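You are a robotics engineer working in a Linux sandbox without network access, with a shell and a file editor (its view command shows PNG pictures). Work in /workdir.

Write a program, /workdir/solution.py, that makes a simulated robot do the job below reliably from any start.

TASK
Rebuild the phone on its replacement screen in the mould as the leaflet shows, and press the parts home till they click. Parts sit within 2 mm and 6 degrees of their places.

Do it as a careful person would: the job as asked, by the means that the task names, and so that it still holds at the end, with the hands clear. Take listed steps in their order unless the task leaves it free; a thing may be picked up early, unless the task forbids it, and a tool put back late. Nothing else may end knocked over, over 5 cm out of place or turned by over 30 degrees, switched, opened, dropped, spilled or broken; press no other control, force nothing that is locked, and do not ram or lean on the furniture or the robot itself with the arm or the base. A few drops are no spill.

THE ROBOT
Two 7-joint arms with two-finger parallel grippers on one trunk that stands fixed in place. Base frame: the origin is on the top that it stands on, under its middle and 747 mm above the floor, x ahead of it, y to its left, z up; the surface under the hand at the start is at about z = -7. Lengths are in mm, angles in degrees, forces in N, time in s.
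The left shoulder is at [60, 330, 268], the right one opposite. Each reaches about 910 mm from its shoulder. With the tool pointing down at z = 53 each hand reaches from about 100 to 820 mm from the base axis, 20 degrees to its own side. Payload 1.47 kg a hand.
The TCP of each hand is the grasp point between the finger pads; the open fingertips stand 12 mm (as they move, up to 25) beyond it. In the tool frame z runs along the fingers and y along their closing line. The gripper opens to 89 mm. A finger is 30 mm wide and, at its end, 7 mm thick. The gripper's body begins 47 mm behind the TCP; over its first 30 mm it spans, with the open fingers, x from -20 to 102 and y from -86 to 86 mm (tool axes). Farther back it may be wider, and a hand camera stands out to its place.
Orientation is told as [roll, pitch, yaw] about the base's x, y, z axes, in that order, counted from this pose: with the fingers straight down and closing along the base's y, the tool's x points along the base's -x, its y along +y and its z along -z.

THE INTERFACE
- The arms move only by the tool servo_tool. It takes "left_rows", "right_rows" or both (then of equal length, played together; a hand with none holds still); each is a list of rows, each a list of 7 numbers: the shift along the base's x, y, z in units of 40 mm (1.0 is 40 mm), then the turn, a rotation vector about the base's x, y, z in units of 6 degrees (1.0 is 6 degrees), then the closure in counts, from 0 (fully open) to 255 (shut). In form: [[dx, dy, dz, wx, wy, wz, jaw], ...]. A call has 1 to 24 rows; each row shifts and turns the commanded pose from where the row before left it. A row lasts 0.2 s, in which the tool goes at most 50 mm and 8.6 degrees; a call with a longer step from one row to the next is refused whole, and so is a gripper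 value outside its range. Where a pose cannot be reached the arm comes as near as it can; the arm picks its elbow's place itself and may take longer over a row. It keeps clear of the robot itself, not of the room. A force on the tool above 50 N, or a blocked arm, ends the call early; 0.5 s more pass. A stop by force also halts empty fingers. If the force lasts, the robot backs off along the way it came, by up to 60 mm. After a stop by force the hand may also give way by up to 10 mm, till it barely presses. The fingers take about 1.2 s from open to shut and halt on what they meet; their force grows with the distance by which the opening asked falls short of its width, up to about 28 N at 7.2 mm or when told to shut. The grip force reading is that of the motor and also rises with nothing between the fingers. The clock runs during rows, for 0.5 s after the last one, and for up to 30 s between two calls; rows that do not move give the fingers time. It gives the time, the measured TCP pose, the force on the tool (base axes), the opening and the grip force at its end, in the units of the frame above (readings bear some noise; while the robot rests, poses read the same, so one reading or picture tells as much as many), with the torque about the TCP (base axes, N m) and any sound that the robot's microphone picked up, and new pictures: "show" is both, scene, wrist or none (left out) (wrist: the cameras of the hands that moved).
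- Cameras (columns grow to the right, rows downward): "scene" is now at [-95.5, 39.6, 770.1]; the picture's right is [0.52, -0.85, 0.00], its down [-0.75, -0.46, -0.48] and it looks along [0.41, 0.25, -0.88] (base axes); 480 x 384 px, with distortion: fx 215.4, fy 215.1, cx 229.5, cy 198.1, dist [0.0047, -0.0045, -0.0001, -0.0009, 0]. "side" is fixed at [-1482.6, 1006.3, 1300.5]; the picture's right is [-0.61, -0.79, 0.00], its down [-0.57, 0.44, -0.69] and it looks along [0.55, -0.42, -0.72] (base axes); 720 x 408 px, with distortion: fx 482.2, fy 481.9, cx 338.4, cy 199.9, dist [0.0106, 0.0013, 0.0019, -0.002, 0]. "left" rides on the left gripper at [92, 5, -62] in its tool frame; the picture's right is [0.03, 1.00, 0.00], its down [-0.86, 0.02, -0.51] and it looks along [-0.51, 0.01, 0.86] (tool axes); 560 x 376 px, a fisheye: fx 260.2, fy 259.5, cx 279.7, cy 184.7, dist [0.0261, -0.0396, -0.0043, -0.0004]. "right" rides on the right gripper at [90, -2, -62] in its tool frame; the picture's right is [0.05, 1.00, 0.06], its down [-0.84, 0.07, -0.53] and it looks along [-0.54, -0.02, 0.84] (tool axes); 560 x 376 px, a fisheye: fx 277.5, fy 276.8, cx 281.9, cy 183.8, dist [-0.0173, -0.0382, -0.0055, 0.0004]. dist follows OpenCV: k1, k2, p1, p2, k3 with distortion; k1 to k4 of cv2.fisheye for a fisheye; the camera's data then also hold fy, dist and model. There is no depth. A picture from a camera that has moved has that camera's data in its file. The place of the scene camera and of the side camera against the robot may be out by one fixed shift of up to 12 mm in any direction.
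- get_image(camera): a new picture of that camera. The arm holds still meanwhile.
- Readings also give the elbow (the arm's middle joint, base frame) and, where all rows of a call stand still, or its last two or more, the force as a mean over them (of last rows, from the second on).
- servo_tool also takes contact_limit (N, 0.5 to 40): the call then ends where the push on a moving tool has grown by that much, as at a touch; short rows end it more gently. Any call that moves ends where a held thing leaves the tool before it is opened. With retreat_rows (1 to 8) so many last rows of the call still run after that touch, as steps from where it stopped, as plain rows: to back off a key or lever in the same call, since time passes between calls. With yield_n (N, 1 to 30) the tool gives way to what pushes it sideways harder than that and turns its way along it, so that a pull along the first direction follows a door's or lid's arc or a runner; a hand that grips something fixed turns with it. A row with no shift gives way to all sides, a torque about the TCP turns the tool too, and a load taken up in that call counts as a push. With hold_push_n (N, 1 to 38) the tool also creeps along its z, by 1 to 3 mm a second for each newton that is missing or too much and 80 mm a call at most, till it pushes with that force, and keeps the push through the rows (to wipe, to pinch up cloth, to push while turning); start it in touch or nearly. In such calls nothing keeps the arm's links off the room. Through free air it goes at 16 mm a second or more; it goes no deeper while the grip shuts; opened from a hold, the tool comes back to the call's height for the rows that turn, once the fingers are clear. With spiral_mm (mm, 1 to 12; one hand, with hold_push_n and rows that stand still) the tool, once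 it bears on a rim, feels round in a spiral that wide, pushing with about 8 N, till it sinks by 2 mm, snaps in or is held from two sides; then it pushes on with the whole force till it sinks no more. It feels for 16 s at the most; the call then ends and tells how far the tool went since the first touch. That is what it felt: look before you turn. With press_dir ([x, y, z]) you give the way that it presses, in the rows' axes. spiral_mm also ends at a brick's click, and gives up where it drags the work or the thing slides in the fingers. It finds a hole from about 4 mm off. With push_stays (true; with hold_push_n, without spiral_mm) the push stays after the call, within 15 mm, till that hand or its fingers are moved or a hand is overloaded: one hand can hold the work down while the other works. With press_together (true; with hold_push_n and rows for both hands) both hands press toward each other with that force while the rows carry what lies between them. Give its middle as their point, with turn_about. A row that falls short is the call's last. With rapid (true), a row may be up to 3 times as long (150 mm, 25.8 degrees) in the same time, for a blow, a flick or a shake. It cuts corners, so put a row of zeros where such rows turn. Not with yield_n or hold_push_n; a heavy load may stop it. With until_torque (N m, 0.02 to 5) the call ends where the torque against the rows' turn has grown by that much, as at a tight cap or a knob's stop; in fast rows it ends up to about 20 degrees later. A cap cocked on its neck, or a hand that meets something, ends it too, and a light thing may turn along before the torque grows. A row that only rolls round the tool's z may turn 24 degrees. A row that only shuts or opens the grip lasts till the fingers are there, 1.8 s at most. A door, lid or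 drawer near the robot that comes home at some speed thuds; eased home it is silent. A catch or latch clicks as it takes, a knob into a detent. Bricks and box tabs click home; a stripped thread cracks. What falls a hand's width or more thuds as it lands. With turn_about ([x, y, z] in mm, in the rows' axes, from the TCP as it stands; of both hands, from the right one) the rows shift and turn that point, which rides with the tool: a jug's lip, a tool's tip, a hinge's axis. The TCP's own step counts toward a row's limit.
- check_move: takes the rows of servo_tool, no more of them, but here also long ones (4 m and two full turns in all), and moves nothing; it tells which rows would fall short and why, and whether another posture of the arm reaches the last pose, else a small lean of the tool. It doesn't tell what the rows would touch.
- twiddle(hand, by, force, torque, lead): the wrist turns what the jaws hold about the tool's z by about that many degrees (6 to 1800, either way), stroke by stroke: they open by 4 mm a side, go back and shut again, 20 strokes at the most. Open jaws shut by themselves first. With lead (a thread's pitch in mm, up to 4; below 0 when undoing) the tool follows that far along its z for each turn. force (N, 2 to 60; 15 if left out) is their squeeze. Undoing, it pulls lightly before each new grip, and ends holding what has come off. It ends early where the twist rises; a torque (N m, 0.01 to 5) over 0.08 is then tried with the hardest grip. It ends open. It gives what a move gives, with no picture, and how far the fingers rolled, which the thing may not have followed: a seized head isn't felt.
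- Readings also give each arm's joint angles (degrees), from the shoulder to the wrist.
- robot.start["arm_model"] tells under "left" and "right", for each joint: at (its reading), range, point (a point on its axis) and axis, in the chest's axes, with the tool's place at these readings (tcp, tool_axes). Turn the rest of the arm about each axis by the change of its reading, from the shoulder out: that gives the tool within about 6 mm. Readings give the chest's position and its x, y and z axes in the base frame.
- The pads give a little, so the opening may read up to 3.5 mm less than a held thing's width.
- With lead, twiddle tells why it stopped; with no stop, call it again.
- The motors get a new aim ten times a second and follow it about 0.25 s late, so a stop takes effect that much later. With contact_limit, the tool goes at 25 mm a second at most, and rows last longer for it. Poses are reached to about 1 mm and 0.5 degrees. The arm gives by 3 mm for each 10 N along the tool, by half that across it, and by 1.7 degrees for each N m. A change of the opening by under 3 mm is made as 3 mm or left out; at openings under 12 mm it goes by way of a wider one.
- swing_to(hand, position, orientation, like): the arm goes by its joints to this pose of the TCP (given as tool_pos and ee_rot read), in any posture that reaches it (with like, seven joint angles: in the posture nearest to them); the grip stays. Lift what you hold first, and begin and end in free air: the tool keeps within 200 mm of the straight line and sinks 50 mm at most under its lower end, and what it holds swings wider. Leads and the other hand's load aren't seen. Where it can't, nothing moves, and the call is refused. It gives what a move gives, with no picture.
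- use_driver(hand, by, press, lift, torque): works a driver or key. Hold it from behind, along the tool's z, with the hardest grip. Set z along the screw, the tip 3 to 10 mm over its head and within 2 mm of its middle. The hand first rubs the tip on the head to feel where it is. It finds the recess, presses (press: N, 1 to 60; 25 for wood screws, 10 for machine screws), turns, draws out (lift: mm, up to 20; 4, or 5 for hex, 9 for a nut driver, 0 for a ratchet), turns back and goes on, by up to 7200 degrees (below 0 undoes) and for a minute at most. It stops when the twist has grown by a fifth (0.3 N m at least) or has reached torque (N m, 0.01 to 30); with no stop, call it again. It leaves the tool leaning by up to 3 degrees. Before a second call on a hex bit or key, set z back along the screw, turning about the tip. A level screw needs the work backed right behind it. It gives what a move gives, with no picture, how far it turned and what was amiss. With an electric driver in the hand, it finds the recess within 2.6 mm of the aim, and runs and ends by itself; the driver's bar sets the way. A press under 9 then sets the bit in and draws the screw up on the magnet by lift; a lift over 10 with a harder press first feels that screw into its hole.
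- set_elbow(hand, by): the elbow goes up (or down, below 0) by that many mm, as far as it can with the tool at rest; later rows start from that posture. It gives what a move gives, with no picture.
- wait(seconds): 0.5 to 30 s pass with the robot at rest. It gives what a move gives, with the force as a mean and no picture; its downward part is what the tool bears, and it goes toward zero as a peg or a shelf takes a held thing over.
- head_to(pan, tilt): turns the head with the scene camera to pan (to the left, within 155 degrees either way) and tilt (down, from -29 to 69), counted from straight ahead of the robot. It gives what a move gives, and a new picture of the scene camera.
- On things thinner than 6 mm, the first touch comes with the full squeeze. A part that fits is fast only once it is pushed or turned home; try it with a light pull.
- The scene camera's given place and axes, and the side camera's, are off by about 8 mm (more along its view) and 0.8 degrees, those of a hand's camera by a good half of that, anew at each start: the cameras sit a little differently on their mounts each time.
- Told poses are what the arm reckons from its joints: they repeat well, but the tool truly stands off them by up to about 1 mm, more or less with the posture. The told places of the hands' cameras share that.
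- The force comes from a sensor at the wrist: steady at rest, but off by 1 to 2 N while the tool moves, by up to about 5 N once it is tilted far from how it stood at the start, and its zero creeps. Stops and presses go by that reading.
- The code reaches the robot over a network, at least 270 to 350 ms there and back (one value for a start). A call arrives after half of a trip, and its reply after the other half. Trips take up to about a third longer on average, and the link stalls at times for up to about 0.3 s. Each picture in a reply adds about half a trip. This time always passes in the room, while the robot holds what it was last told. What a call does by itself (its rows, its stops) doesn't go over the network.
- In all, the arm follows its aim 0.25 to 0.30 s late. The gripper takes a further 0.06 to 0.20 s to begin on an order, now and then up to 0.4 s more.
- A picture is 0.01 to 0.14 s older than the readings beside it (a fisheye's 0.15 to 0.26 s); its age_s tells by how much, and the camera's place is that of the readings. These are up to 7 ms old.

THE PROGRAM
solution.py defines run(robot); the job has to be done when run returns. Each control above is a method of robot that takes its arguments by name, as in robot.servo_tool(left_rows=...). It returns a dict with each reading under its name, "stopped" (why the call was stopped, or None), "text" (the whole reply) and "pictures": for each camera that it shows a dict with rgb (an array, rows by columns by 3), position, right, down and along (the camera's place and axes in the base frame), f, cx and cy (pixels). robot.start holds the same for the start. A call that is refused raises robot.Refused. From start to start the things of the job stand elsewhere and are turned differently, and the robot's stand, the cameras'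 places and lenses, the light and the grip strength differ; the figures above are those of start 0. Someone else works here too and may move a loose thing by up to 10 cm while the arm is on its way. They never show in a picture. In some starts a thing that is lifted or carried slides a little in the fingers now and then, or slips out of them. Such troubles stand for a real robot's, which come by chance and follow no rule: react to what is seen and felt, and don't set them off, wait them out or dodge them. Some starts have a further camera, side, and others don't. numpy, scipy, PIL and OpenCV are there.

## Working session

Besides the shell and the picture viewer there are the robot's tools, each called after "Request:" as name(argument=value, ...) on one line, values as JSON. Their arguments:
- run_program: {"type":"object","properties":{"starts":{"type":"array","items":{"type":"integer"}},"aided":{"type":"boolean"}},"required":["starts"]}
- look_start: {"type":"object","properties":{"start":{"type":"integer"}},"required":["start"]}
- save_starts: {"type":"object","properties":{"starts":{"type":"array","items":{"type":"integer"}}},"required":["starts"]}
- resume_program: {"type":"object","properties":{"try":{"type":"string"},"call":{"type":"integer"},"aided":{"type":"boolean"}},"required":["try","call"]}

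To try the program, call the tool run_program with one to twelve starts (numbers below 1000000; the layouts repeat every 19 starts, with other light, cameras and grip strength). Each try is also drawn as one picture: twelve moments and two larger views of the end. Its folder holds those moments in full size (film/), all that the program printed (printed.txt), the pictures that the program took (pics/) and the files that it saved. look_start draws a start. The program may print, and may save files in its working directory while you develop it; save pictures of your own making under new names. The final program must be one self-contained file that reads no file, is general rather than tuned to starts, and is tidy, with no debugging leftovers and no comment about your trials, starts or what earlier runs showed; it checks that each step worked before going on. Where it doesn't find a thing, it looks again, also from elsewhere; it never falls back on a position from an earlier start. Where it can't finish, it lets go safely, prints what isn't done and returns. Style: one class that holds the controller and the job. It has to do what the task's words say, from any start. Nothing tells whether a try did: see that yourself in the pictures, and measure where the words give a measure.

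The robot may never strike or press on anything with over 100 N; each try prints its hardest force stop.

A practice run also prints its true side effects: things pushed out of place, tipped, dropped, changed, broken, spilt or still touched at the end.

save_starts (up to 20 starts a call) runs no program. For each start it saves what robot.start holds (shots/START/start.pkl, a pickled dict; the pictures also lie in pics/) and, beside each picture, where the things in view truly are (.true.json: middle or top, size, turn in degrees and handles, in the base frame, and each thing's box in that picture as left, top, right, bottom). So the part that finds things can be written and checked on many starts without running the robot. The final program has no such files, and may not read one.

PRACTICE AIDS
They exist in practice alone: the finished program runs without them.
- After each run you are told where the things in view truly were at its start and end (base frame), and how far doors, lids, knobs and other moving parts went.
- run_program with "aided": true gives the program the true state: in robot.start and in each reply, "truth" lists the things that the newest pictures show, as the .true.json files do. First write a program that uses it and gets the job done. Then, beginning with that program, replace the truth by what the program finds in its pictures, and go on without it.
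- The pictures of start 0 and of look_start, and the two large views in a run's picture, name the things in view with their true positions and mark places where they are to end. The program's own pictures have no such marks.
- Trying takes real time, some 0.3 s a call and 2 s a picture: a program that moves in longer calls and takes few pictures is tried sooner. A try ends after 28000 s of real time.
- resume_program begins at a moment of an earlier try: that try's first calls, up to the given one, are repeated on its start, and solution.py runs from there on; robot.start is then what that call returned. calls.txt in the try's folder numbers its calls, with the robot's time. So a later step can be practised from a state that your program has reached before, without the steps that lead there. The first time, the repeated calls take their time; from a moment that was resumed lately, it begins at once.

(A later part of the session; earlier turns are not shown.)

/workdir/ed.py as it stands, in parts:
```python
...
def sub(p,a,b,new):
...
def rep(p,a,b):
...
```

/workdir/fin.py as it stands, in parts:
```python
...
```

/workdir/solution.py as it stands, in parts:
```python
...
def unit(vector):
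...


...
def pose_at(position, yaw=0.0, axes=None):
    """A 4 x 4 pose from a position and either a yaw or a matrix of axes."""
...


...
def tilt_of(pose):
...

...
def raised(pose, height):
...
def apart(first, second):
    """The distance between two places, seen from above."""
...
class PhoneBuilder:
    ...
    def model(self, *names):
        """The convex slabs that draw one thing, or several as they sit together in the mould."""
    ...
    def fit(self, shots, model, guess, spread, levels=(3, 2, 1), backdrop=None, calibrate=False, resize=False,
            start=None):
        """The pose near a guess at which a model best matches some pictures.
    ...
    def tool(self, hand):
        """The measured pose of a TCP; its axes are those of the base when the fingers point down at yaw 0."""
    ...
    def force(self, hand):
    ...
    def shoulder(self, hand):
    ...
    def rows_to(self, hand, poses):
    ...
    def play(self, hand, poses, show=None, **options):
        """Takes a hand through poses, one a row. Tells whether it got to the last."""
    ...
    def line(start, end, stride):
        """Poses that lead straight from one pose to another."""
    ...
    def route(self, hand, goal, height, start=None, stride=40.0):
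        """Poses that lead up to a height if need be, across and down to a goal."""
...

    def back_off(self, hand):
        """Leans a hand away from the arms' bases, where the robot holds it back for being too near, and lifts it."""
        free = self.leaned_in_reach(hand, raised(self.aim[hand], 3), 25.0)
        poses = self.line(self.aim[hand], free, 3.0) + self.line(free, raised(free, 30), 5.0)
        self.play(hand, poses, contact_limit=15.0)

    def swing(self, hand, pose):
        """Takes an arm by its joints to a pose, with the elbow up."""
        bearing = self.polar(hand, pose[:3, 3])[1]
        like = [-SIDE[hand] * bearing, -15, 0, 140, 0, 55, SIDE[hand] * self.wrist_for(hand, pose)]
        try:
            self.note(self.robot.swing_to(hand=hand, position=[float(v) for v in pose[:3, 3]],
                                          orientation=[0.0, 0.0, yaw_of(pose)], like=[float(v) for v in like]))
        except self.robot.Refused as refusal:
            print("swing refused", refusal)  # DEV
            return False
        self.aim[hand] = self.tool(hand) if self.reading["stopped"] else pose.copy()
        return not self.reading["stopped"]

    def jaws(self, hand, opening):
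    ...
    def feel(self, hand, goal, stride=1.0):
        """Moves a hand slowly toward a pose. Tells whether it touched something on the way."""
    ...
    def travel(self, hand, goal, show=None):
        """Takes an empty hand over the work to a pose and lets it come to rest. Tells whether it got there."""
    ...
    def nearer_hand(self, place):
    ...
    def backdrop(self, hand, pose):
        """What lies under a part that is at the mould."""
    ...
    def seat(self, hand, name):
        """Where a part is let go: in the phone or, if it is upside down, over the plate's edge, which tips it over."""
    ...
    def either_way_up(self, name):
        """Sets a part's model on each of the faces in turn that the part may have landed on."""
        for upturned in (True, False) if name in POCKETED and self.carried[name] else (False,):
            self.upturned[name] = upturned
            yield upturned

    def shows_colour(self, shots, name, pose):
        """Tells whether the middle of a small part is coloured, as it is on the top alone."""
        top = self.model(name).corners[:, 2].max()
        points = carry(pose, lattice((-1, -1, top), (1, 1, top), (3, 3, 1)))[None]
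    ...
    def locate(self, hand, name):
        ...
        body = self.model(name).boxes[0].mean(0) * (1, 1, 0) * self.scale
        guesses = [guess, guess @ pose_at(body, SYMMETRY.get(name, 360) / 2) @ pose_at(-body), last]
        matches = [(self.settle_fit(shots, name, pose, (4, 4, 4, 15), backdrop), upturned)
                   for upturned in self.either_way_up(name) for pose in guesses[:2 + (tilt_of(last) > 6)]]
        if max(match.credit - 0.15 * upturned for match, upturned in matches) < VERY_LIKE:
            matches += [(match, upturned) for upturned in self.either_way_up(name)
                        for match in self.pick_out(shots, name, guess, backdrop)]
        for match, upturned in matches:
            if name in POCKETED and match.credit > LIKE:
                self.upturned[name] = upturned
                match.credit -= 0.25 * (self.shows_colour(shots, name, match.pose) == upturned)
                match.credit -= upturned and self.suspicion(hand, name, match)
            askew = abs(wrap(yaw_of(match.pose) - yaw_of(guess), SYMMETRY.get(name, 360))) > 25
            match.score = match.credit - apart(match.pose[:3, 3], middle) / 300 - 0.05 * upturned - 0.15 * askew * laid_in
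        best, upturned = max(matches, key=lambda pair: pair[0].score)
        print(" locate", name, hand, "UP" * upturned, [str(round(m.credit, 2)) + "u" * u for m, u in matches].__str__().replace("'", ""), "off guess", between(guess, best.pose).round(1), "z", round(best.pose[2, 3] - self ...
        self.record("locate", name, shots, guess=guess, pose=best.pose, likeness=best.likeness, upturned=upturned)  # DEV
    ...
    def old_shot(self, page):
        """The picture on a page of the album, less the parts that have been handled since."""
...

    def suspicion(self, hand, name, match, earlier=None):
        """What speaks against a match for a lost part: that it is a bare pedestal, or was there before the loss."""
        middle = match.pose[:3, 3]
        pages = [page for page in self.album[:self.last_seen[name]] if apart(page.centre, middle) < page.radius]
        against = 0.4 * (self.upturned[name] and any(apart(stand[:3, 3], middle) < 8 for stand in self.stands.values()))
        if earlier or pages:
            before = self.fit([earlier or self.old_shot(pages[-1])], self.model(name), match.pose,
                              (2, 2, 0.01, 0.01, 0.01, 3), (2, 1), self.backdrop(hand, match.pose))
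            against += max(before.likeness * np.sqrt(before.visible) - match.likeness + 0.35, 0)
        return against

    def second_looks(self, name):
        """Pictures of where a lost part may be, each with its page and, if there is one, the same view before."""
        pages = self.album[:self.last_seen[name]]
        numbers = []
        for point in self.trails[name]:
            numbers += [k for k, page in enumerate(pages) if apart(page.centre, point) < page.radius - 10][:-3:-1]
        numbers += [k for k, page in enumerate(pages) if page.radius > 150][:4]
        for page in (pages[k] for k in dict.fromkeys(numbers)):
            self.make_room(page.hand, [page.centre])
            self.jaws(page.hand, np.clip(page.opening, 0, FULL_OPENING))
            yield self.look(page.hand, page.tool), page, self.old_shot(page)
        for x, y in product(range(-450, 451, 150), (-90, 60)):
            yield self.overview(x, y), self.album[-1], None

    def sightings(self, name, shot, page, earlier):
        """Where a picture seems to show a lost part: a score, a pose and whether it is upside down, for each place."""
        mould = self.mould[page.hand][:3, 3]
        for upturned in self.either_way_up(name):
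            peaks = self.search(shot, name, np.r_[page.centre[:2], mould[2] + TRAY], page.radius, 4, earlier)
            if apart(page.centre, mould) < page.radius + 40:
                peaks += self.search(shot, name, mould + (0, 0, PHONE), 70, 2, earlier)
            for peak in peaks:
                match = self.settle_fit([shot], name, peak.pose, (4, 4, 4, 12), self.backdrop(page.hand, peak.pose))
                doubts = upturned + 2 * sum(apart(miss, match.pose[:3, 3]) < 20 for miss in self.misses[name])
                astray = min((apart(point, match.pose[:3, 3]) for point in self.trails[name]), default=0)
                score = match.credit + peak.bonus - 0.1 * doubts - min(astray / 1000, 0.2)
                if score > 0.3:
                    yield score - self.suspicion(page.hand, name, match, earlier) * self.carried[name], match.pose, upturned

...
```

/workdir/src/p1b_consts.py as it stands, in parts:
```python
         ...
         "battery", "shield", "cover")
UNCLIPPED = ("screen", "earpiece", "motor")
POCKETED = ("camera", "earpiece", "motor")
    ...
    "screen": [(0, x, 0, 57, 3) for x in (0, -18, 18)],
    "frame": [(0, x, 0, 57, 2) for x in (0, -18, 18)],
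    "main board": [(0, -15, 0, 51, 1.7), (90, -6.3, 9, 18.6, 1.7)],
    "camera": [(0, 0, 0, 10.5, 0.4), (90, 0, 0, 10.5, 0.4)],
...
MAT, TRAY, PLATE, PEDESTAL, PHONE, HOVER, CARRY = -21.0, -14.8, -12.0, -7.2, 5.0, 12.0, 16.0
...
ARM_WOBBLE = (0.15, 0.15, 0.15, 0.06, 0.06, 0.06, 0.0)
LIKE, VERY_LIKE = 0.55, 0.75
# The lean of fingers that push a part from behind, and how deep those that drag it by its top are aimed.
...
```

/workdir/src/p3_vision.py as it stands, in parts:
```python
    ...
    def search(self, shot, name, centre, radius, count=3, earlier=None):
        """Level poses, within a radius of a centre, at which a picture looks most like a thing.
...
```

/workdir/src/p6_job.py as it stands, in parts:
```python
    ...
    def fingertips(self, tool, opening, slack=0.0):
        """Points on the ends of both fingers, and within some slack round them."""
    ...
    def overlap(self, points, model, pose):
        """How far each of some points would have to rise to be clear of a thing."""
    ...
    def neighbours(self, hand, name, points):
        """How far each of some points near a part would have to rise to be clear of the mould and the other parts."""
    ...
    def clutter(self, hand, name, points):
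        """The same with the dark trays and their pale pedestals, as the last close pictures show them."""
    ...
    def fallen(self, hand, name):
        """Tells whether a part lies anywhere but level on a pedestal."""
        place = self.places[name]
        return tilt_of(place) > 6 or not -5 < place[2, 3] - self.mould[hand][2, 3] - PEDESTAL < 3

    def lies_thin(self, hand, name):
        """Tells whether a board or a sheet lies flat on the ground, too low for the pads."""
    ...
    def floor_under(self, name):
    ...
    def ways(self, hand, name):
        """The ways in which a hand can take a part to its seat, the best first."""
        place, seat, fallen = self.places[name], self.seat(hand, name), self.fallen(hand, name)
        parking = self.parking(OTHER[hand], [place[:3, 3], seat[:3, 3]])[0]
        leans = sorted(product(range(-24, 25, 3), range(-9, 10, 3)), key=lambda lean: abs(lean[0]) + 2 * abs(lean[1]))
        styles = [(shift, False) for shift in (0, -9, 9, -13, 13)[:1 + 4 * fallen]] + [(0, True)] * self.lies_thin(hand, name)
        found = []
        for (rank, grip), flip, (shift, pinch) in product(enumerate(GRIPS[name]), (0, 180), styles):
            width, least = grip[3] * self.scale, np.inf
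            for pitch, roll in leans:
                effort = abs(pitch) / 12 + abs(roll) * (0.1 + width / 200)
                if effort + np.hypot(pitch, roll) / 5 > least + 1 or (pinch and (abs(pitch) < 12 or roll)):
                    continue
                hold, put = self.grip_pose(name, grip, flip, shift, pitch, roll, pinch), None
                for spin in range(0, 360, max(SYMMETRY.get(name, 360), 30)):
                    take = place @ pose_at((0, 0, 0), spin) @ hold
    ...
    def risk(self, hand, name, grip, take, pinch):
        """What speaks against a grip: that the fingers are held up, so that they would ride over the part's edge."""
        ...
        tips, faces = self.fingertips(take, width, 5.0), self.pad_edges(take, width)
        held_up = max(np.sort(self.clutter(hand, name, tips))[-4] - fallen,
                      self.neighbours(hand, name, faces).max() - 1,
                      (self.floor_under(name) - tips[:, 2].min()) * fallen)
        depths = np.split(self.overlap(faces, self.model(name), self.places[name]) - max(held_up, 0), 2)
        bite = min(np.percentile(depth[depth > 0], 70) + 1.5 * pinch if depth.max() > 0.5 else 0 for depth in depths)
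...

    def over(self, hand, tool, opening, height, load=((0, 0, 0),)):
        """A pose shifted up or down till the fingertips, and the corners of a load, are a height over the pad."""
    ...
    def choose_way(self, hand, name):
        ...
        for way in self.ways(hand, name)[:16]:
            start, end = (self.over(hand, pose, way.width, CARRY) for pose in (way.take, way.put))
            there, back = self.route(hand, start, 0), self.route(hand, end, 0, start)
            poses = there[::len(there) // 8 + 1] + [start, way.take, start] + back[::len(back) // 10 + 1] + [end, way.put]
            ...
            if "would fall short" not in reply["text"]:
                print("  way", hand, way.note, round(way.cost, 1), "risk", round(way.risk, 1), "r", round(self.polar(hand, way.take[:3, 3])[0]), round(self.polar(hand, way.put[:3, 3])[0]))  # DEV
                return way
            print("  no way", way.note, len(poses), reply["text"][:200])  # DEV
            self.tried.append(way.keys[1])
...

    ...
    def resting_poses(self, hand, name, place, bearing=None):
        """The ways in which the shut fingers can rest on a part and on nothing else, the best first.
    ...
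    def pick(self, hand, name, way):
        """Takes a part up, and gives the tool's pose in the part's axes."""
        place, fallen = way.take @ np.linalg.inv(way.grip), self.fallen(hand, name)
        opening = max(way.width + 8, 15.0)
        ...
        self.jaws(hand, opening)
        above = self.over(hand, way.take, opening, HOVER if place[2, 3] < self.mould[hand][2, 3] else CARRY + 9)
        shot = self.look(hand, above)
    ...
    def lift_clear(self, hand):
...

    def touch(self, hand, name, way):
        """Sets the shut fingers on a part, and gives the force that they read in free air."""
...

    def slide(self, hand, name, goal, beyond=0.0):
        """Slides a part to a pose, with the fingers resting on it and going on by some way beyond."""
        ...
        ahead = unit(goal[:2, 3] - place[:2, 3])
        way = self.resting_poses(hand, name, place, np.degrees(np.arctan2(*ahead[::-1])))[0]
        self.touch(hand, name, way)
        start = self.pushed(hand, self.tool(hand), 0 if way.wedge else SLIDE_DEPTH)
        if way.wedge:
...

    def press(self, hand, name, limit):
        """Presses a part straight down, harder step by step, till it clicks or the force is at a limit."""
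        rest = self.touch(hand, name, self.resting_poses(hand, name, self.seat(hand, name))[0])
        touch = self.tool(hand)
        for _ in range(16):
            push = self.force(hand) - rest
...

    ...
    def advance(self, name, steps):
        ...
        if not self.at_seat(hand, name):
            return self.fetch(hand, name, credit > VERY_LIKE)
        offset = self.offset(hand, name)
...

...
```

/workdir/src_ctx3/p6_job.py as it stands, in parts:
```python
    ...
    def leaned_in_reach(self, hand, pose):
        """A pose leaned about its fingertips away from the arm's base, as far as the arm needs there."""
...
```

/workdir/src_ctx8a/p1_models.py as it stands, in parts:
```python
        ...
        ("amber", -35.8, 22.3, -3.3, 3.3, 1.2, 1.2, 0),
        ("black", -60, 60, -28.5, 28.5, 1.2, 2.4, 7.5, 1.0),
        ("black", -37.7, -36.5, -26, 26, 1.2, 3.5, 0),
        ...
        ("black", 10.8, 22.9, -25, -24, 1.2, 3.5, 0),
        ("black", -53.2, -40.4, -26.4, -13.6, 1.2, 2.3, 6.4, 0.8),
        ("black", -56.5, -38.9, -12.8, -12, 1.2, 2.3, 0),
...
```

```bash
cd /workdir && cp -r src src_ctx9a && ls runs 2>/dev/null | tail -8; cat lg.sh; cat ed.py; cat mk.sh; cat build.sh; grep -l "would meet" */045*/log.txt 2>/dev/null
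```

```text
044_start84
044_start87
044_start89
044_start91
045_start101
045_start84
045_start95
045_start97
#!/bin/bash
# lg.sh RUN [from-part] [to-part]   env W=width, N=max lines per part
f=$(ls -d /workdir/runs/$1)/log.txt
sed -E 's/ +\| [0-9.]+ (stopped: )?touch.*//; s/ +\| [0-9.]+ / |/; s/  +/ /g; s/\[ /[/g; s/ \]/]/g; s/off guess //; s/(^| |\[|-)0\./\1./g; s/locate [a-z ]*(l|r)(eft|ight)/L \1/; s/stopped in row [0-9]+ \([a-z]+ hand\): //; s/; the commanded.*//; s/ \(the readings.*//; s/Trying again/TA/; s/ phone \[[^]]*\]//; s/, /,/g; s/last look/ll/' $f | grep -v '^\s*$' | awk -v a="== $2" -v b="== $3" -v n=${N:-1000} 'BEGIN{p=(a=="== ")} /^==/{k=0} b!="== "&&index($0,b)==1{if(p)exit} a!="== "&&index($0,a)==1{p=1} p&&k++<n' | cut -c1-${W:-150}
import glob
def _f(p): return glob.glob(f'/workdir/src/{p}_*.py')[0]
def sub(p,a,b,new):
    p=_f(p); s=open(p).read(); i=s.index(a); j=s.index(b,i) if b else len(s); open(p,'w').write(s[:i]+new+s[j:])
def rep(p,a,b):
    p=_f(p); s=open(p).read(); assert a in s,a; open(p,'w').write(s.replace(a,b))
#!/bin/bash
cd /workdir; cat src/p*.py > solution.py
for f in "$@"; do python3 -c "
import sys; from dev import NAMES
print(open('$f').read().replace('__NAMES__', repr(NAMES)))" >> solution.py; done
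python3 -m py_compile solution.py && echo built
#!/bin/bash
# build.sh [experiment.py]  -> solution.py
cd /workdir; if [ -n "$1" ]; then cat src/p*.py x0.py $1 > solution.py; else cat src/p*.py > solution.py; fi; python3 -m py_compile solution.py
runs/045_start97/log.txt
```

```bash
cd /workdir && W=330 ./lg.sh 045_start97 shield | head -50; cat e_drop.py; cat rec.py | head -60
```

```text
== shield 1808.2
 L l [.89,.33] [.4 .1 1.6 . -. 3.4] z -5.88
 way left (0,180,0,0,0,0,1.1,0) .6 risk .0 r 260 540
 ll .93 1.0 [-.03 -.39 -.04] grip False [-.18 .5 -.38] 50.2 50.0 [.2 -.1 .3] lifted 50.0 [-.1 . -.3]
FORCED DROP 17 28
TA: the shield did not get to the mould.
 sighting 2 1.05 [274. -46. -2.] 
 L l [.7,.72,.7,-.01,.7,.11] [-.5 .7 -1.9 -1.1 -.1 179.8] z -21.13
 way left (1,0,0,0,0,0,3.1,0) 14.5 risk 12.8 r 431 550
 touch ('left',0) 18 2.2 .19 slid [21.5 10.6 .] [20.8 10.5 8.1 -.1] [-1.3 -1.2 3.8]
 L l [.84,.19] [1.7 -3.6 -.3 -. . .2] z -21.44
 way left (1,0,0,0,12,0,1.7,12) 6.2 risk 1.5 r 429 549
 ll .84 1.0 [-.33 .14 -.02] grip True [.5 .31 .38] 18.1 18.0 [-.5 .8 3.5] lifted 18.0 [-.3 . .]
 held .37 .9 [-.11 -.42 -.01 1.28 .04 .02] put 1 True [.25 -.47 .09] fall 1.5
 L l [.03,.23,.44,.07,.44,.17] [-28.6 3.1 -.8 . -. .3] z 6.07
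 sighting 13 .73 [275. -113. 19.] 
 L l [.38,.02,.39,.39,.29,.32,.38] [.6 1.1 1.4 -7.2 -10.5 -2.6] z 3.35
 sighting 14 .71 [117. -254. 2.] 
 L l [.72,-.2,.7,.41,.72,.84] [-.7 -22.6 -1.2 . . .2] z -16.5
 touch ('left',5) 29 -5.9 -5.38 slid [10.1 -.1 -.] [9.7 -.2 -5.3 -.] [-.1 -.2 .3]
 |left hand out of reach,approached as far as the arm can: row 3 (row 3: the arm would meet the other arm; short by 7.0 mm and .0 degrees)
 |left hand out of reach,approached as far as the arm can: row 10 (row 10: the arm would meet the other arm; short by 3.0 mm and .0 degrees)
 |left hand out of reach,approached as far as the arm can: row 1 (row 1: the arm would meet the other arm; short by 20.0 mm and .0 degrees)
 |left hand out of reach,approached as far as the arm can: row 1 (row 1: the arm would meet the other arm; short by 3.0 mm and .0 degrees)
 |left hand out of reach,approached as far as the arm can: row 1 (row 1: the arm would meet the other arm; short by 13.0 mm and .0 degrees)
 |left hand out of reach,approached as far as the arm can: row 1 (row 1: the arm would meet the other arm; short by 3.0 mm and .0 degrees)
 |left hand out of reach,approached as far as the arm can: row 1 (row 1: the arm would meet the other arm; short by 34.0 mm and 3.0 degrees)
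 L r [.49,-.33,.77,.65,.77,.68] [-5.9 26.1 .8 . . .1] z -15.18
 L r [.76,-.29] [2.3 -1.9 -1.1 . . -.3] z -16.29
 touch ('right',5) 30 -7.4 -5.44 slid [10. . -.] [10. .2 -5.6 -.] [-1.2 -.1 -.6]
 |right hand out of reach,approached as far as the arm can: row 3 (row 3: the arm would meet the robot's body; short by 6.0 mm and .0 degrees)
 |right hand out of reach,approached as far as the arm can: row 4 (row 4: the arm would meet the robot's body; short by 5.0 mm and .0 degrees)
 |right hand out of reach,approached as far as the arm can: row 1 (row 1: the arm would meet the robot's body; short by 14.0 mm and .0 degrees)
 |right hand out of reach,approached as far as the arm can: row 2 (row 2: the arm would meet the robot's body; short by 5.0 mm and .0 degrees)
 |right hand out of reach,approached as far as the arm can: row 1 (row 1: the arm would meet the robot's body; short by 14.0 mm and .0 degrees)
 |right hand out of reach,approached as far as the arm can: row 2 (row 2: the arm would meet the robot's body; short by 5.0 mm and .0 degrees)
 L r [.71,.72,.72,.64,.64,.72] [-4. -.5 .1 12.3 5.1 -170.6] z -16.16
 |right hand out of reach,approached as far as the arm can: row 1 (row 1: the arm would meet the robot's body; short by 14.0 mm and .0 degrees)
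 |right hand out of reach,approached as far as the arm can: row 2 (row 2: the arm would meet the robot's body; short by 5.0 mm and .0 degrees)
 |right hand out of reach,approached as far as the arm can: row 4 (row 4: the arm would meet the robot's body; short by .0 mm and 3.0 degrees)
TA: the right hand does not get to its place.
 |right hand out of reach,approached as far as the arm can: row 1 (row 1: the arm would meet the robot's body; short by 6.0 mm and .0 degrees)
 |right hand out of reach,approached as far as the arm can: row 2 (row 2: the arm would meet the robot's body; short by 5.0 mm and .0 degrees)
 |right hand out of reach,approached as far as the arm can: row 1 (row 1: the arm would meet the robot's body; short by 13.0 mm and .0 degrees)
 |right hand out of reach,approached as far as the arm can: row 2 (row 2: the arm would meet the robot's body; short by 5.0 mm and .0 degrees)
 |right hand out of reach,approached as far as the arm can: row 1 (row 1: the arm would meet the robot's body; short by 13.0 mm and .0 degrees)
 |right hand out of reach,approached as far as the arm can: row 2 (row 2: the arm would meet the robot's body; short by 4.0 mm and .0 degrees)
 |right hand out of reach,approached as far as the arm can: row 1 (row 1: the arm would meet the robot's body; short by 13.0 mm and .0 degrees)
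 |right hand out of reach,approached as far as the arm can: row 2 (row 2: the arm would meet the robot's body; short by 5.0 mm and .0 degrees)
 |right hand out of reach,approached as far as the arm can: row 1 (row 1: the arm would meet the robot's body; short by 32.0 mm and 2.0 degrees)


class PhoneBuilder(PhoneBuilder):
    cut = False
    dropped = ()

    def bring(self, hand, name, grip, width):
        self.cut = name not in self.dropped and int(self.reading["clock"] * 10) % 3 > 0 and self.polar("left", self.mould["left"][:3, 3])[0] > 190
        self.dropped += (name,)
        return super().bring(hand, name, grip, width)

    def play(self, hand, poses, show=None, **options):
        if self.cut:
            self.cut = False
            rng = np.random.default_rng(int(self.reading["clock"] * 10))
            far = [k for k, p in enumerate(poses) if apart(p[:3, 3], poses[0][:3, 3]) > 1 and apart(p[:3, 3], poses[-1][:3, 3]) > 1]
            k = int(rng.integers(far[0], far[-1] + 3))
            rows = self.rows_to(hand, poses[:k + 3])
            for row in rows[k - 1:]:
                row[6] = int(255 * (1 - (self.opening(hand) + 10) / FULL_OPENING))
            if len(rows) > 24:
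                self.note(self.robot.servo_tool(**{hand + "_rows": rows[:-24]}))
            self.note(self.robot.servo_tool(**{hand + "_rows": rows[-24:]}))
            self.aim[hand] = self.tool(hand)
            self.jaw[hand] = rows[-1][6]
            print("FORCED DROP", k, len(poses))
            return False
        return super().play(hand, poses, show, **options)

    def install(self, name, *a):
        try:
            super().install(name, *a)
        except (RuntimeError, LookupError) as e:
            print("!!! NOT SEATED", name, e)
            if name in ("screen", "frame"): raise
            self.recover(self.working); self.upturned[name] = False; self.places.pop(name, None)

    def check_loose_parts(self):
        pass
from dev import *
_G=pickle.load(open('/workdir/gains.pkl','rb'))
def records(run):
    d=sorted(glob.glob(f'/workdir/runs/{run}*'))[0]; R=pickle.load(open(d+'/records.pkl','rb'))
    idx={}
    for f in sorted(glob.glob(d+'/pics/*.json')):
        if 'true' not in f: idx.setdefault(tuple(np.round(json.load(open(f))['position'],1)),[]).append(f[:-5]+'.png')
    keys=list(idx); K=np.array(keys)
    for r in R:
        r['dir']=d; r.setdefault('gain',_G.get((run,r['hand']),np.ones(3)))
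        for s in r['shots']:
            dd=np.linalg.norm(K-np.array(s['lens']['position']),axis=1); s['files']=[f for k in np.flatnonzero(dd<0.3) for f in idx[keys[k]]]
    return R
_B=fake(9)
def restore(r):
    B=_B; h=r['hand']; B.mount[h]=r['mount'].copy(); B.scales={k:r['scale'] for k in S.HANDS}; B.mould={k:r['mould'].copy() for k in S.HANDS}; B.phone=r['phone'].copy(); B.seated=list(r['seated']); B.working=h; B.upturned={n:bool(r.get("upturned")) and n==r["name"] for n in S.ORDER}; B.gain[h]=np.float32(r['gain'])
    shots=[]
    for s in r['shots']:
        for f in s['files']:
            rgb=cv2.imread(f)[...,::-1]
            if int(rgb.sum())==s['total']: break
        else: raise KeyError('picture missing')
        shots.append(B.make_shot(h,dict(s['lens'],rgb=rgb.copy()),s['tool'],s['opening']))
    return B,shots
```

```bash
cd /workdir && python3 fin.py 045_start97 | tail -15; python3 tr.py 045_start97 shield | tail -20
```

```text
045_start97 scre(-1,1,0,0) fram(-1,1,1,0) main(-1,0,1,1) came(-1,1,1,4) earp(0,1,1,1) sock(0,1,1,0) moto(0,1,1,0) loud(0,1,1,0) batt(-1,1,1,0) !shie(1,2,0,179,t179) cove(-1,1,1,0)
0 64.8 cal mould | [284.0, 188.0, 12.0] [-331.   12.   -5.] 33.0 0
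90 1891.0 again shield | [273.0, -46.0, -3.0] [-97.  -2. -20.] 95.0 180
94 2005.4 locate shield | [291.0, -36.0, -3.0] [-107.   16.  -20.] 95.0 180
96 2037.9 held shield | [277.0, -177.0, 30.0] [34.  1. 12.] 91.0 180
97 2058.8 locate shield | [277.0, -178.0, 24.0] [35.  0.  6.] 91.0 180
```

```bash
cd /workdir && W=200 ./lg.sh 045_start84 earpiece socket | head -40; python3 tr.py 045_start84 earpiece | tail -20; grep -h -A3 "== earpiece" runs/04*/log.txt | grep "grip" | sed -E 's/.*grip/grip/' | cut -c1-120 | head -40
```

```text
== earpiece 956.2
 L r [.93,.29] [-.1 -.1 1.5 . -. 6.1] z -5.44
 way right (0,0,0,0,3,0,3.2,10) 3.9 risk .0 r 344 577
 ll .94 1.0 [-.03 -.37 -.] grip False [-.32 -.79 2.38] 6.7 .0 [.2 -.6 3.8] |the held thing left the tool
lifted .0 [.1 -.2 -.4]
TA: the fingers missed the earpiece.
 L r [-.01u,-.1u,.92,.3] [-2.2 -.7 -. . -. -1.8] z -5.48
 way right (0,180,0,0,-3,0,3.2,10) 5.4 risk .0 r 342 577
 ll .92 1.0 [.19 .13 -.03] |the held thing left the tool
grip False [-.45 .08 .36] 6.7 .0 [.3 -.2 -.6] lifted .0 [.2 -.2 .]
TA: the fingers missed the earpiece.
 L r UP [.49u,.08u,-.3,-.22,.89u,.55u,.89u,.15u,.12,.12] [-9.5 .3 -8.3 . -. 15.6] z -13.82
 way right (1,0,0,180,0,0,.2,2) .6 risk .0 r 332 639
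 ll .84 1.0 [-.31 .17 -.01] grip True [.09 1.14 -.11] 13.0 13.2 [3.5 -.6 -.3] lifted 13.2 [-1.8 -.4 -.3]
 held .86 .76 [-.38 -. -.02 -. . .05] put 0 False [.1 -.01 .37] fall .2
 L r [.45u,.26u,.6,.17,.43u,.66u,.43u,.17u,.89,.89,-.61] [6.3 -1.6 -12.1 . . -177.9] z -20.56
 way right (1,0,9,180,0,0,7.2,7) 6.4 risk .0 r 643 570
 ll .92 1.0 [-. -.11 .] grip True [.5 .63 .75] 13.0 13.2 [.6 -.2 -.6] lifted 13.2 [. -.1 .]
 held .75 .79 [-.2 .23 -.02 -. -. -.05] put 3 False [-.16 .07 -.54] fall 6.3
 L r [-.17u,.04u,.87,.08] [.1 .5 -.6 . . .] z 3.54
 offset [. .24 .36 -. .01 -.03]
 touch ('right',0) 13 1.5 .35 pressed [. . 9.] [.32 -.26 -.65] False
 L r [-.0u,.13u,.85,.05] [.4 -. .4 -. . -.] z 3.78
 offset [.34 -.04 .61 -. .01 -.05]
2 120.1 survey None | [144.0, 4.0, 16.0] [280. -46.  -4.] 74.0 0
40 1015.9 locate earpiece | [144.0, 1.0, 16.0] [284. -44.  -4.] 72.0 0
42 1044.1 locate earpiece | [141.0, -8.0, 7.0] [293. -47. -13.] -91.0 180
44 1069.8 held earpiece | [247.0, 281.0, 33.0] [ 1. 49. 13.] -2.0 177
45 1089.7 locate earpiece | [253.0, 280.0, 1.0] [  1.  55. -19.] -180.0 0
47 1120.8 held earpiece | [197.0, 233.0, 36.0] [50.  1. 16.] 88.0 7
48 1149.2 locate earpiece | [196.0, 233.0, 25.0] [50. -0.  5.] 89.0 0
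grip False [ 0.58 -0.17  0.79] 6.9 6.7 [-0.6  0.4  1.8] lifted 6.7 [-0.2  0.1 -0.5]
grip False [-0.47  0.25 -0.14] 7.1 6.8 [ 1.3  1.8 -0.9] lifted 6.8 [-0.2 -0.1 -0.3]
grip False [ 0.3  -0.1   0.85] 7.0 6.6 [ 0.8 -0.1 -0.3] lifted 6.6 [-0.5  0.2 -0.6]
grip False [-0.45 -0.3   0.72] 6.9 6.9 [ 1.3 -0.6  2.5] lifted 6.9 [-0.3 -0.2 -0.2]
grip False [-0.18  0.25 -0.02] 6.9 6.7 [ 0.5  0.1 -0.1] lifted 6.7 [-0.2  0.1  0.1]
grip False [ 0.31 -0.22  0.3 ] 7.1 6.8 [-0.1 -0.6  0.1] lifted 6.8 [ 0.   0.  -0.2]
grip False [-0.31 -0.24  0.9 ] 6.9 6.7 [-0.4  1.2  1.6] lifted 6.7 [ 0.3 -0.1 -0.4]
grip False [-0.62 -0.63  0.48] 7.1 6.7 [ 0.3 -1.8  4.4] lifted 6.7 [-0.1  0.2 -0.2]
grip False [-0.2  -0.61  0.86] 7.0 6.8 [ 0.5 -0.7  2.4] lifted 6.8 [ 0.  -0.1 -0.2]
grip False [-0.05  0.31 -0.75] 7.0 6.6 [ 0.5 -1.   0. ] lifted 6.6 [ 0.  -0.2 -0.3]
grip False [-0.36  0.44 -0.01] 7.2 6.7 [ 0.2 -0.8  0.4] lifted 6.7 [-0.2  0.   0.1]
grip False [-0.15 -0.47 -0.2 ] 7.2 6.8 [0.1 0.2 0. ] lifted 6.8 [ 0.1 -0.3  0.1]
grip False [0.16 0.43 0.51] 7.0 6.7 [0.7 0.4 0.7] lifted 6.7 [-0.1 -0.2 -0.3]
grip False [-0.38  0.31  0.21] 7.1 6.9 [ 0.8 -0.6 -1. ] lifted 6.9 [ 0.4  0.  -0.6]
grip False [-0.47  0.14  0.34] 6.9 6.8 [-1.  -1.4  0.1] lifted 6.8 [ 0.  -0.3 -0.1]
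grip False [0.5  0.24 0.33] 7.2 6.7 [ 0.8 -0.2 -0.5] lifted 6.7 [ 0.2  0.  -0.1]
grip False [-0.32 -0.79  2.38] 6.7 0.0 [ 0.2 -0.6  3.8]      | 1002.5 stopped in row 3 (right hand): the held thing left
grip False [-0.25 -0.98  0.37] 6.9 6.7 [-1.1 -0.7  1.9] lifted 6.7 [-0.1  0.1 -0.2]
grip False [0.34 0.19 0.04] 7.0 6.8 [-0.5 -0.4  0. ] lifted 6.8 [ 0.3  0.2 -0.4]
```

```bash
cd /workdir && cat > u50.py <<'E'
import re,glob,sys,collections,numpy as np
S=collections.defaultdict(list)
for f in sorted(sum((glob.glob(f'runs/{p}*/log.txt') for p in sys.argv[1:]),[])):
    t=open(f).read()
    for sec in t.split('== ')[1:]:
        name=re.match(r'[a-z ]+',sec).group(0).strip()
        m=re.search(r'grip (True|False) \[([^\]]*)\] ([\d.]+) ([\d.]+)',sec)
        z=re.search(r' z (-?[\d.]+)',sec)
        if not m or not z or not -10<float(z.group(1))<-4: continue
        after=sec[m.end():]; k=after.find('locate'); miss='fingers missed' in after[:k]
        S[name].append((float(z.group(1)),float(m.group(2).split()[2]),miss,'regrip' in sec[:m.start()],f.split('/')[1]))
for n,v in S.items():
    a=np.array([x[:2] for x in v]); print(f"{n:13s} n={len(v)} z {a[:,0].mean():.1f}±{a[:,0].std():.1f} ride {a[:,1].mean():.2f}±{a[:,1].std():.2f} corr {np.corrcoef(a.T)[0,1]:.2f} regrip {sum(x[3] for x in v)} miss",[(x[4],x[0],x[1]) for x in v if x[2]])
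E
python3 u50.py 03[6-9] 04
```

```text
screen        n=29 z -6.6±1.0 ride 0.31±0.92 corr 0.22 regrip 0 miss [('042_start64', -5.2, 4.87)]
frame         n=29 z -7.0±1.0 ride 0.05±0.69 corr 0.10 regrip 0 miss [('045_start101', -8.16, 0.71)]
main board    n=29 z -6.9±0.7 ride 0.05±0.33 corr -0.15 regrip 0 miss []
camera        n=28 z -6.6±0.9 ride 0.35±0.55 corr 0.02 regrip 0 miss []
earpiece      n=29 z -6.6±0.8 ride 0.27±0.62 corr 0.06 regrip 0 miss [('045_start84', -5.44, 2.38)]
socket board  n=29 z -6.6±0.7 ride 0.38±0.95 corr 0.37 regrip 0 miss [('036_start2', -5.72, 3.1)]
motor         n=28 z -7.0±0.8 ride 0.43±0.56 corr -0.13 regrip 0 miss [('042_start67', -6.12, -1.16)]
loudspeaker   n=24 z -6.8±0.9 ride 0.25±0.41 corr 0.09 regrip 0 miss []
battery       n=23 z -6.8±0.9 ride 0.23±0.45 corr 0.09 regrip 0 miss []
shield        n=22 z -6.5±0.8 ride 0.38±0.73 corr -0.16 regrip 0 miss []
cover         n=9 z -9.1±0.6 ride -0.03±0.44 corr 0.75 regrip 0 miss []
```

```bash
cd /workdir && cat > u51.py <<'E'
import re,glob,sys,collections,numpy as np
S=collections.defaultdict(list)
for f in sorted(sum((glob.glob(f'runs/{p}*/log.txt') for p in sys.argv[1:]),[])):
    t=open(f).read()
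    for sec in t.split('== ')[1:]:
        name=re.match(r'[a-z ]+',sec).group(0).strip()
        m=re.search(r'locate [a-z ]+ +\[([^\]]*)\].* z (-?[\d.]+)',sec)
        if not m or not -11<float(m.group(2))<-4: continue
        S[name].append(max(float(x.strip(' u')) for x in m.group(1).split(',')))
for n,v in S.items(): print(n,np.sort(v)[:5],np.median(v))
E
python3 u51.py 04
```

```text
screen [0.84 0.84 0.86 0.86 0.87] 0.88
frame [0.82 0.84 0.85 0.85 0.85] 0.88
main board [0.83 0.83 0.84 0.84 0.85] 0.86
camera [-0.    0.85  0.88  0.88  0.89] 0.9
earpiece [0.81 0.87 0.89 0.91 0.91] 0.93
socket board [0.85 0.86 0.88 0.89 0.89] 0.9
motor [0.87 0.89 0.89 0.9  0.9 ] 0.915
loudspeaker [0.86 0.88 0.89 0.9  0.91] 0.92
battery [0.77 0.82 0.83 0.83 0.83] 0.84
shield [0.78 0.79 0.81 0.82 0.82] 0.895
cover [0.35 0.7  0.73 0.8  0.85] 0.855
```

```bash
cd /workdir && cat > edit1.py <<'E'
from ed import *
# 1. risk
sub('p6','        held_up = max(np.sort(self.clutter','        depths = np.split','''        floor = self.floor_under(name)
        under_tips, under_faces = (rises * (points[:, 2] + rises > floor + 1.3 or not fallen) for points, rises in ())
''')
sub('p6','        floor = self.floor_under(name)\n        under_tips','        depths = np.split','''        ground = self.floor_under(name) if fallen else -np.inf
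        under_tips, under_faces = (np.sort(rises * (points[:, 2] + rises > ground + 1.3)) for points, rises in (
            (tips, self.clutter(hand, name, tips)), (faces, self.neighbours(hand, name, faces))))
        held_up = max(under_tips[-4], under_faces[-1], ground - tips[:, 2].min(), 0)
''')
rep('p6','self.places[name]) - max(held_up, 0), 2)','self.places[name]) - held_up, 2)')
s=open('src/p1_models.py').read()
i=s.index('"frame": ['); j=s.index('"main board": [')
s=s[:i]+s[i:j].replace('1.2, 2.4, 7.5, 1.0','1.2, 3.2, 7.5, 1.0').replace('1.2, 2.3,','1.2, 2.9,')+s[j:]
open('src/p1_models.py','w').write(s)
# 2. shifts
sub('p6','        styles = [(shift, False) for shift in (0, -9','        found = []\n        for (rank','''        shifts = (0, -9, 9, -13, 13, -17, 17)[:1 if not fallen else 5 if name in POCKETED else 7]
        styles = [(shift, False) for shift in shifts] + [(0, True)] * self.lies_thin(hand, name)
''')
# 3. bare pedestal
sub('p5','    def suspicion','    def second_looks','''    def bare_stand(self, name, pose):
        """What speaks against a match at a pedestal whose part has been handled, as a bare one looks like a part."""
        near = any(self.carried[other] and apart(stand[:3, 3], pose[:3, 3]) < 8 for other, stand in self.stands.items())
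        return near * (0.4 if self.upturned[name] else 0.2) * (name not in SHELLS)

    def seen_before(self, hand, name, match, earlier=None):
        """What speaks against a match for a lost part: that the same was there to be seen before the loss."""
        middle = match.pose[:3, 3]
        pages = [page for page in self.album[:self.last_seen[name]] if apart(page.centre, middle) < page.radius]
        if not self.carried[name] or not (earlier or pages):
            return 0.0
        before = self.fit([earlier or self.old_shot(pages[-1])], self.model(name), match.pose,
                          (2, 2, 0.01, 0.01, 0.01, 3), (2, 1), self.backdrop(hand, match.pose))
        return max(before.likeness * np.sqrt(before.visible) - match.likeness + 0.35, 0)

''')
rep('p5','''                    yield score - self.suspicion(page.hand, name, match, earlier) * self.carried[name], match.pose, upturned''','''                    score -= self.bare_stand(name, match.pose) + self.seen_before(page.hand, name, match, earlier)
                    yield score, match.pose, upturned''')
sub('p5','            if name in POCKETED and match.credit > LIKE:','            askew =','''            self.upturned[name] = upturned
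            match.credit -= self.bare_stand(name, match.pose)
            if name in POCKETED and match.credit > LIKE:
                match.credit -= 0.25 * (self.shows_colour(shots, name, match.pose) == upturned)
                match.credit -= upturned and self.seen_before(hand, name, match)
''')
rep('p1b' if 'UNCLIPPED =' in open('src/p1b_consts.py').read() else 'p1','UNCLIPPED =','SHELLS = ("screen", "frame", "cover")\nUNCLIPPED =')
rep('p1b','LIKE, VERY_LIKE = 0.55, 0.75','LIKE, SURE, VERY_LIKE = 0.55, 0.68, 0.75')
rep('p6','credit > VERY_LIKE)','credit > SURE)')
# 6. reach checks and backing off
sub('p4','    def back_off','    def swing','''    def can_go(self, hand, poses):
        """Asks the arm whether it can go to a pose over the work, and from there straight through some more."""
        there = self.route(hand, poses[0], 0)
        reply = self.robot.check_move(**{hand + "_rows": self.rows_to(hand, there[::len(there) // 8 + 1] + poses)})
        return "would fall short" not in reply["text"]

    def back_off(self, hand):
        """Takes a hand up and away from an arm's base, where the robot holds it back for being too near."""
        free = self.leaned_in_reach(hand, raised(self.aim[hand], 3), 25.0)
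        poses = self.line(self.aim[hand], free, 3.0) + self.line(free, raised(free, 30), 5.0)
        if not self.play(hand, poses, contact_limit=15.0):
            position = self.aim[hand][:3, 3]
            outward = unit(position[:2] - self.shoulder(self.nearer_hand(position)))
            free = pose_at((*50 * outward, 30)) @ self.aim[hand]
            self.play(hand, self.line(self.aim[hand], free, 5.0), contact_limit=8.0)

''')
sub('p6','            there, back = self.route(hand, start, 0)','                print("  way"','''            across = self.route(hand, end, 0, start)
            if self.can_go(hand, [start, way.take, start] + across[::len(across) // 10 + 1] + [end, way.put]):
''')
rep('p6','print("  no way", way.note, len(poses), reply["text"][:200])','print("  no way", way.note)')
sub('p6','    def touch(self','    def slide','''    def choose_rest(self, hand, name, ways, step=(0, 0)):
        """The best way to rest the fingers on a part that the arm says it can go, with a step aside and up again."""
        for way in ways:
            above, aside = self.over(hand, way.pose, 0, CARRY + 9), pose_at((*step, 0))
            if way.cost < np.inf and self.can_go(hand, [above, way.pose, aside @ way.pose, aside @ above]):
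                print("  rest", way.key[2:], round(way.cost, 1), end=" ")  # DEV
                self.tried.append(way.key)
                return way
            self.tried += [way.key] * 3
        raise RuntimeError(f"the {hand} hand cannot reach the {name}")

    def touch(self, hand, name, pose):
        """Sets the shut fingers on a part, and gives the force that they read in free air."""
        self.jaws(hand, 0)
        self.travel(hand, self.over(hand, pose, 0, CARRY + 2))
        rest = self.force(hand)
        if not (self.feel(hand, raised(pose, 6), 3.0) or self.feel(hand, raised(pose, -6))):
            raise RuntimeError(f"the fingers do not feel the {name}")
        self.spot = pose  # DEV
        print(" touch", round(tilt_of(pose)), round(self.tool(hand)[2, 3] - pose[2, 3], 2), end=" ")  # DEV
        if self.tool(hand)[2, 3] - pose[2, 3] > 5 + tilt_of(self.places[name]) / 4:
            raise RuntimeError(f"something is in the way of the {name}")
        return rest

    def height_error(self, hand, name, take):
        """How much higher a part on a pedestal is to the touch than the pictures have it."""
        pose = raised(take, self.overlap(self.fingertips(take, 0), self.model(name), self.places[name]).max())
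        self.touch(hand, name, pose)
        error = self.tool(hand)[2, 3] - pose[2, 3] - 0.4
        self.lift_clear(hand)
        return float(np.clip(error, -2, 1))

''')
rep('p6','''        way = self.resting_poses(hand, name, place, np.degrees(np.arctan2(*ahead[::-1])))[0]
        self.touch(hand, name, way)
''','''        ways = self.resting_poses(hand, name, place, np.degrees(np.arctan2(*ahead[::-1])))
        way = self.choose_rest(hand, name, ways, goal[:2, 3] - place[:2, 3])
        self.touch(hand, name, way.pose)
        self.tried.remove(way.key)
''')
rep('p6','''        rest = self.touch(hand, name, self.resting_poses(hand, name, self.seat(hand, name))[0])
        touch = self.tool(hand)
''','''        way = self.choose_rest(hand, name, self.resting_poses(hand, name, self.seat(hand, name)))
        rest, touch = self.touch(hand, name, way.pose), self.tool(hand)
        self.tried.remove(way.key)
''')
sub('p6','        place, fallen = way.take @ np.linalg.inv(way.grip)','        above = self.over(hand, way.take, opening','''        opening, fallen = max(way.width + 8, 15.0), self.fallen(hand, name)
        self.tried += way.keys
        if not fallen:
            way.take = raised(way.take, self.height_error(hand, name, way.take))
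        place = way.take @ np.linalg.inv(way.grip)
        self.jaws(hand, opening)
''')
E
python3 edit1.py && ./build.sh && python3 -m pyflakes solution.py 2>/dev/null; grep -n "def risk" -A 14 src/p6_job.py; time python3 t6.py 3 6 | tail -30
```

```text
125:    def risk(self, hand, name, grip, take, pinch):
126-        """What speaks against a grip: that the fingers are held up, so that they would ride over the part's edge."""
127-        width, fallen = grip[3] * self.scale, self.fallen(hand, name)
128-        tips, faces = self.fingertips(take, width, 5.0), self.pad_edges(take, width)
129-        ground = self.floor_under(name) if fallen else -np.inf
130-        under_tips, under_faces = (np.sort(rises * (points[:, 2] + rises > ground + 1.3)) for points, rises in (
131-            (tips, self.clutter(hand, name, tips)), (faces, self.neighbours(hand, name, faces))))
132-        held_up = max(under_tips[-4], under_faces[-1], ground - tips[:, 2].min(), 0)
133-        depths = np.split(self.overlap(faces, self.model(name), self.places[name]) - held_up, 2)
134-        bite = min(np.percentile(depth[depth > 0], 70) + 1.5 * pinch if depth.max() > 0.5 else 0 for depth in depths)
135-        crosswise = (grip != GRIPS[name][0] and not fallen) * (4 if name in THIN else 1)
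136-        return 3 * max(2.7 - bite, 0) + width / 25 * (bite < 2.6) + 4 * (bite < 1.8) + crosswise
137-
138-    def over(self, hand, tool, opening, height, load=((0, 0, 0),)):
139-        """A pose shifted up or down till the fingertips, and the corners of a load, are a height over the pad."""
3 10s fram l 1: g2 f0 t0
6 7s came l 4: p-3 r-3 f3.9 t4
real	0m17.818s
user	0m17.597s
sys	0m0.096s
```

```bash
cd /workdir && python3 - <<'E'
from ed import *
rep('p6','not -5 < place[2, 3]','not -4 < place[2, 3]')
E
./build.sh
```

```text
(no output)
```

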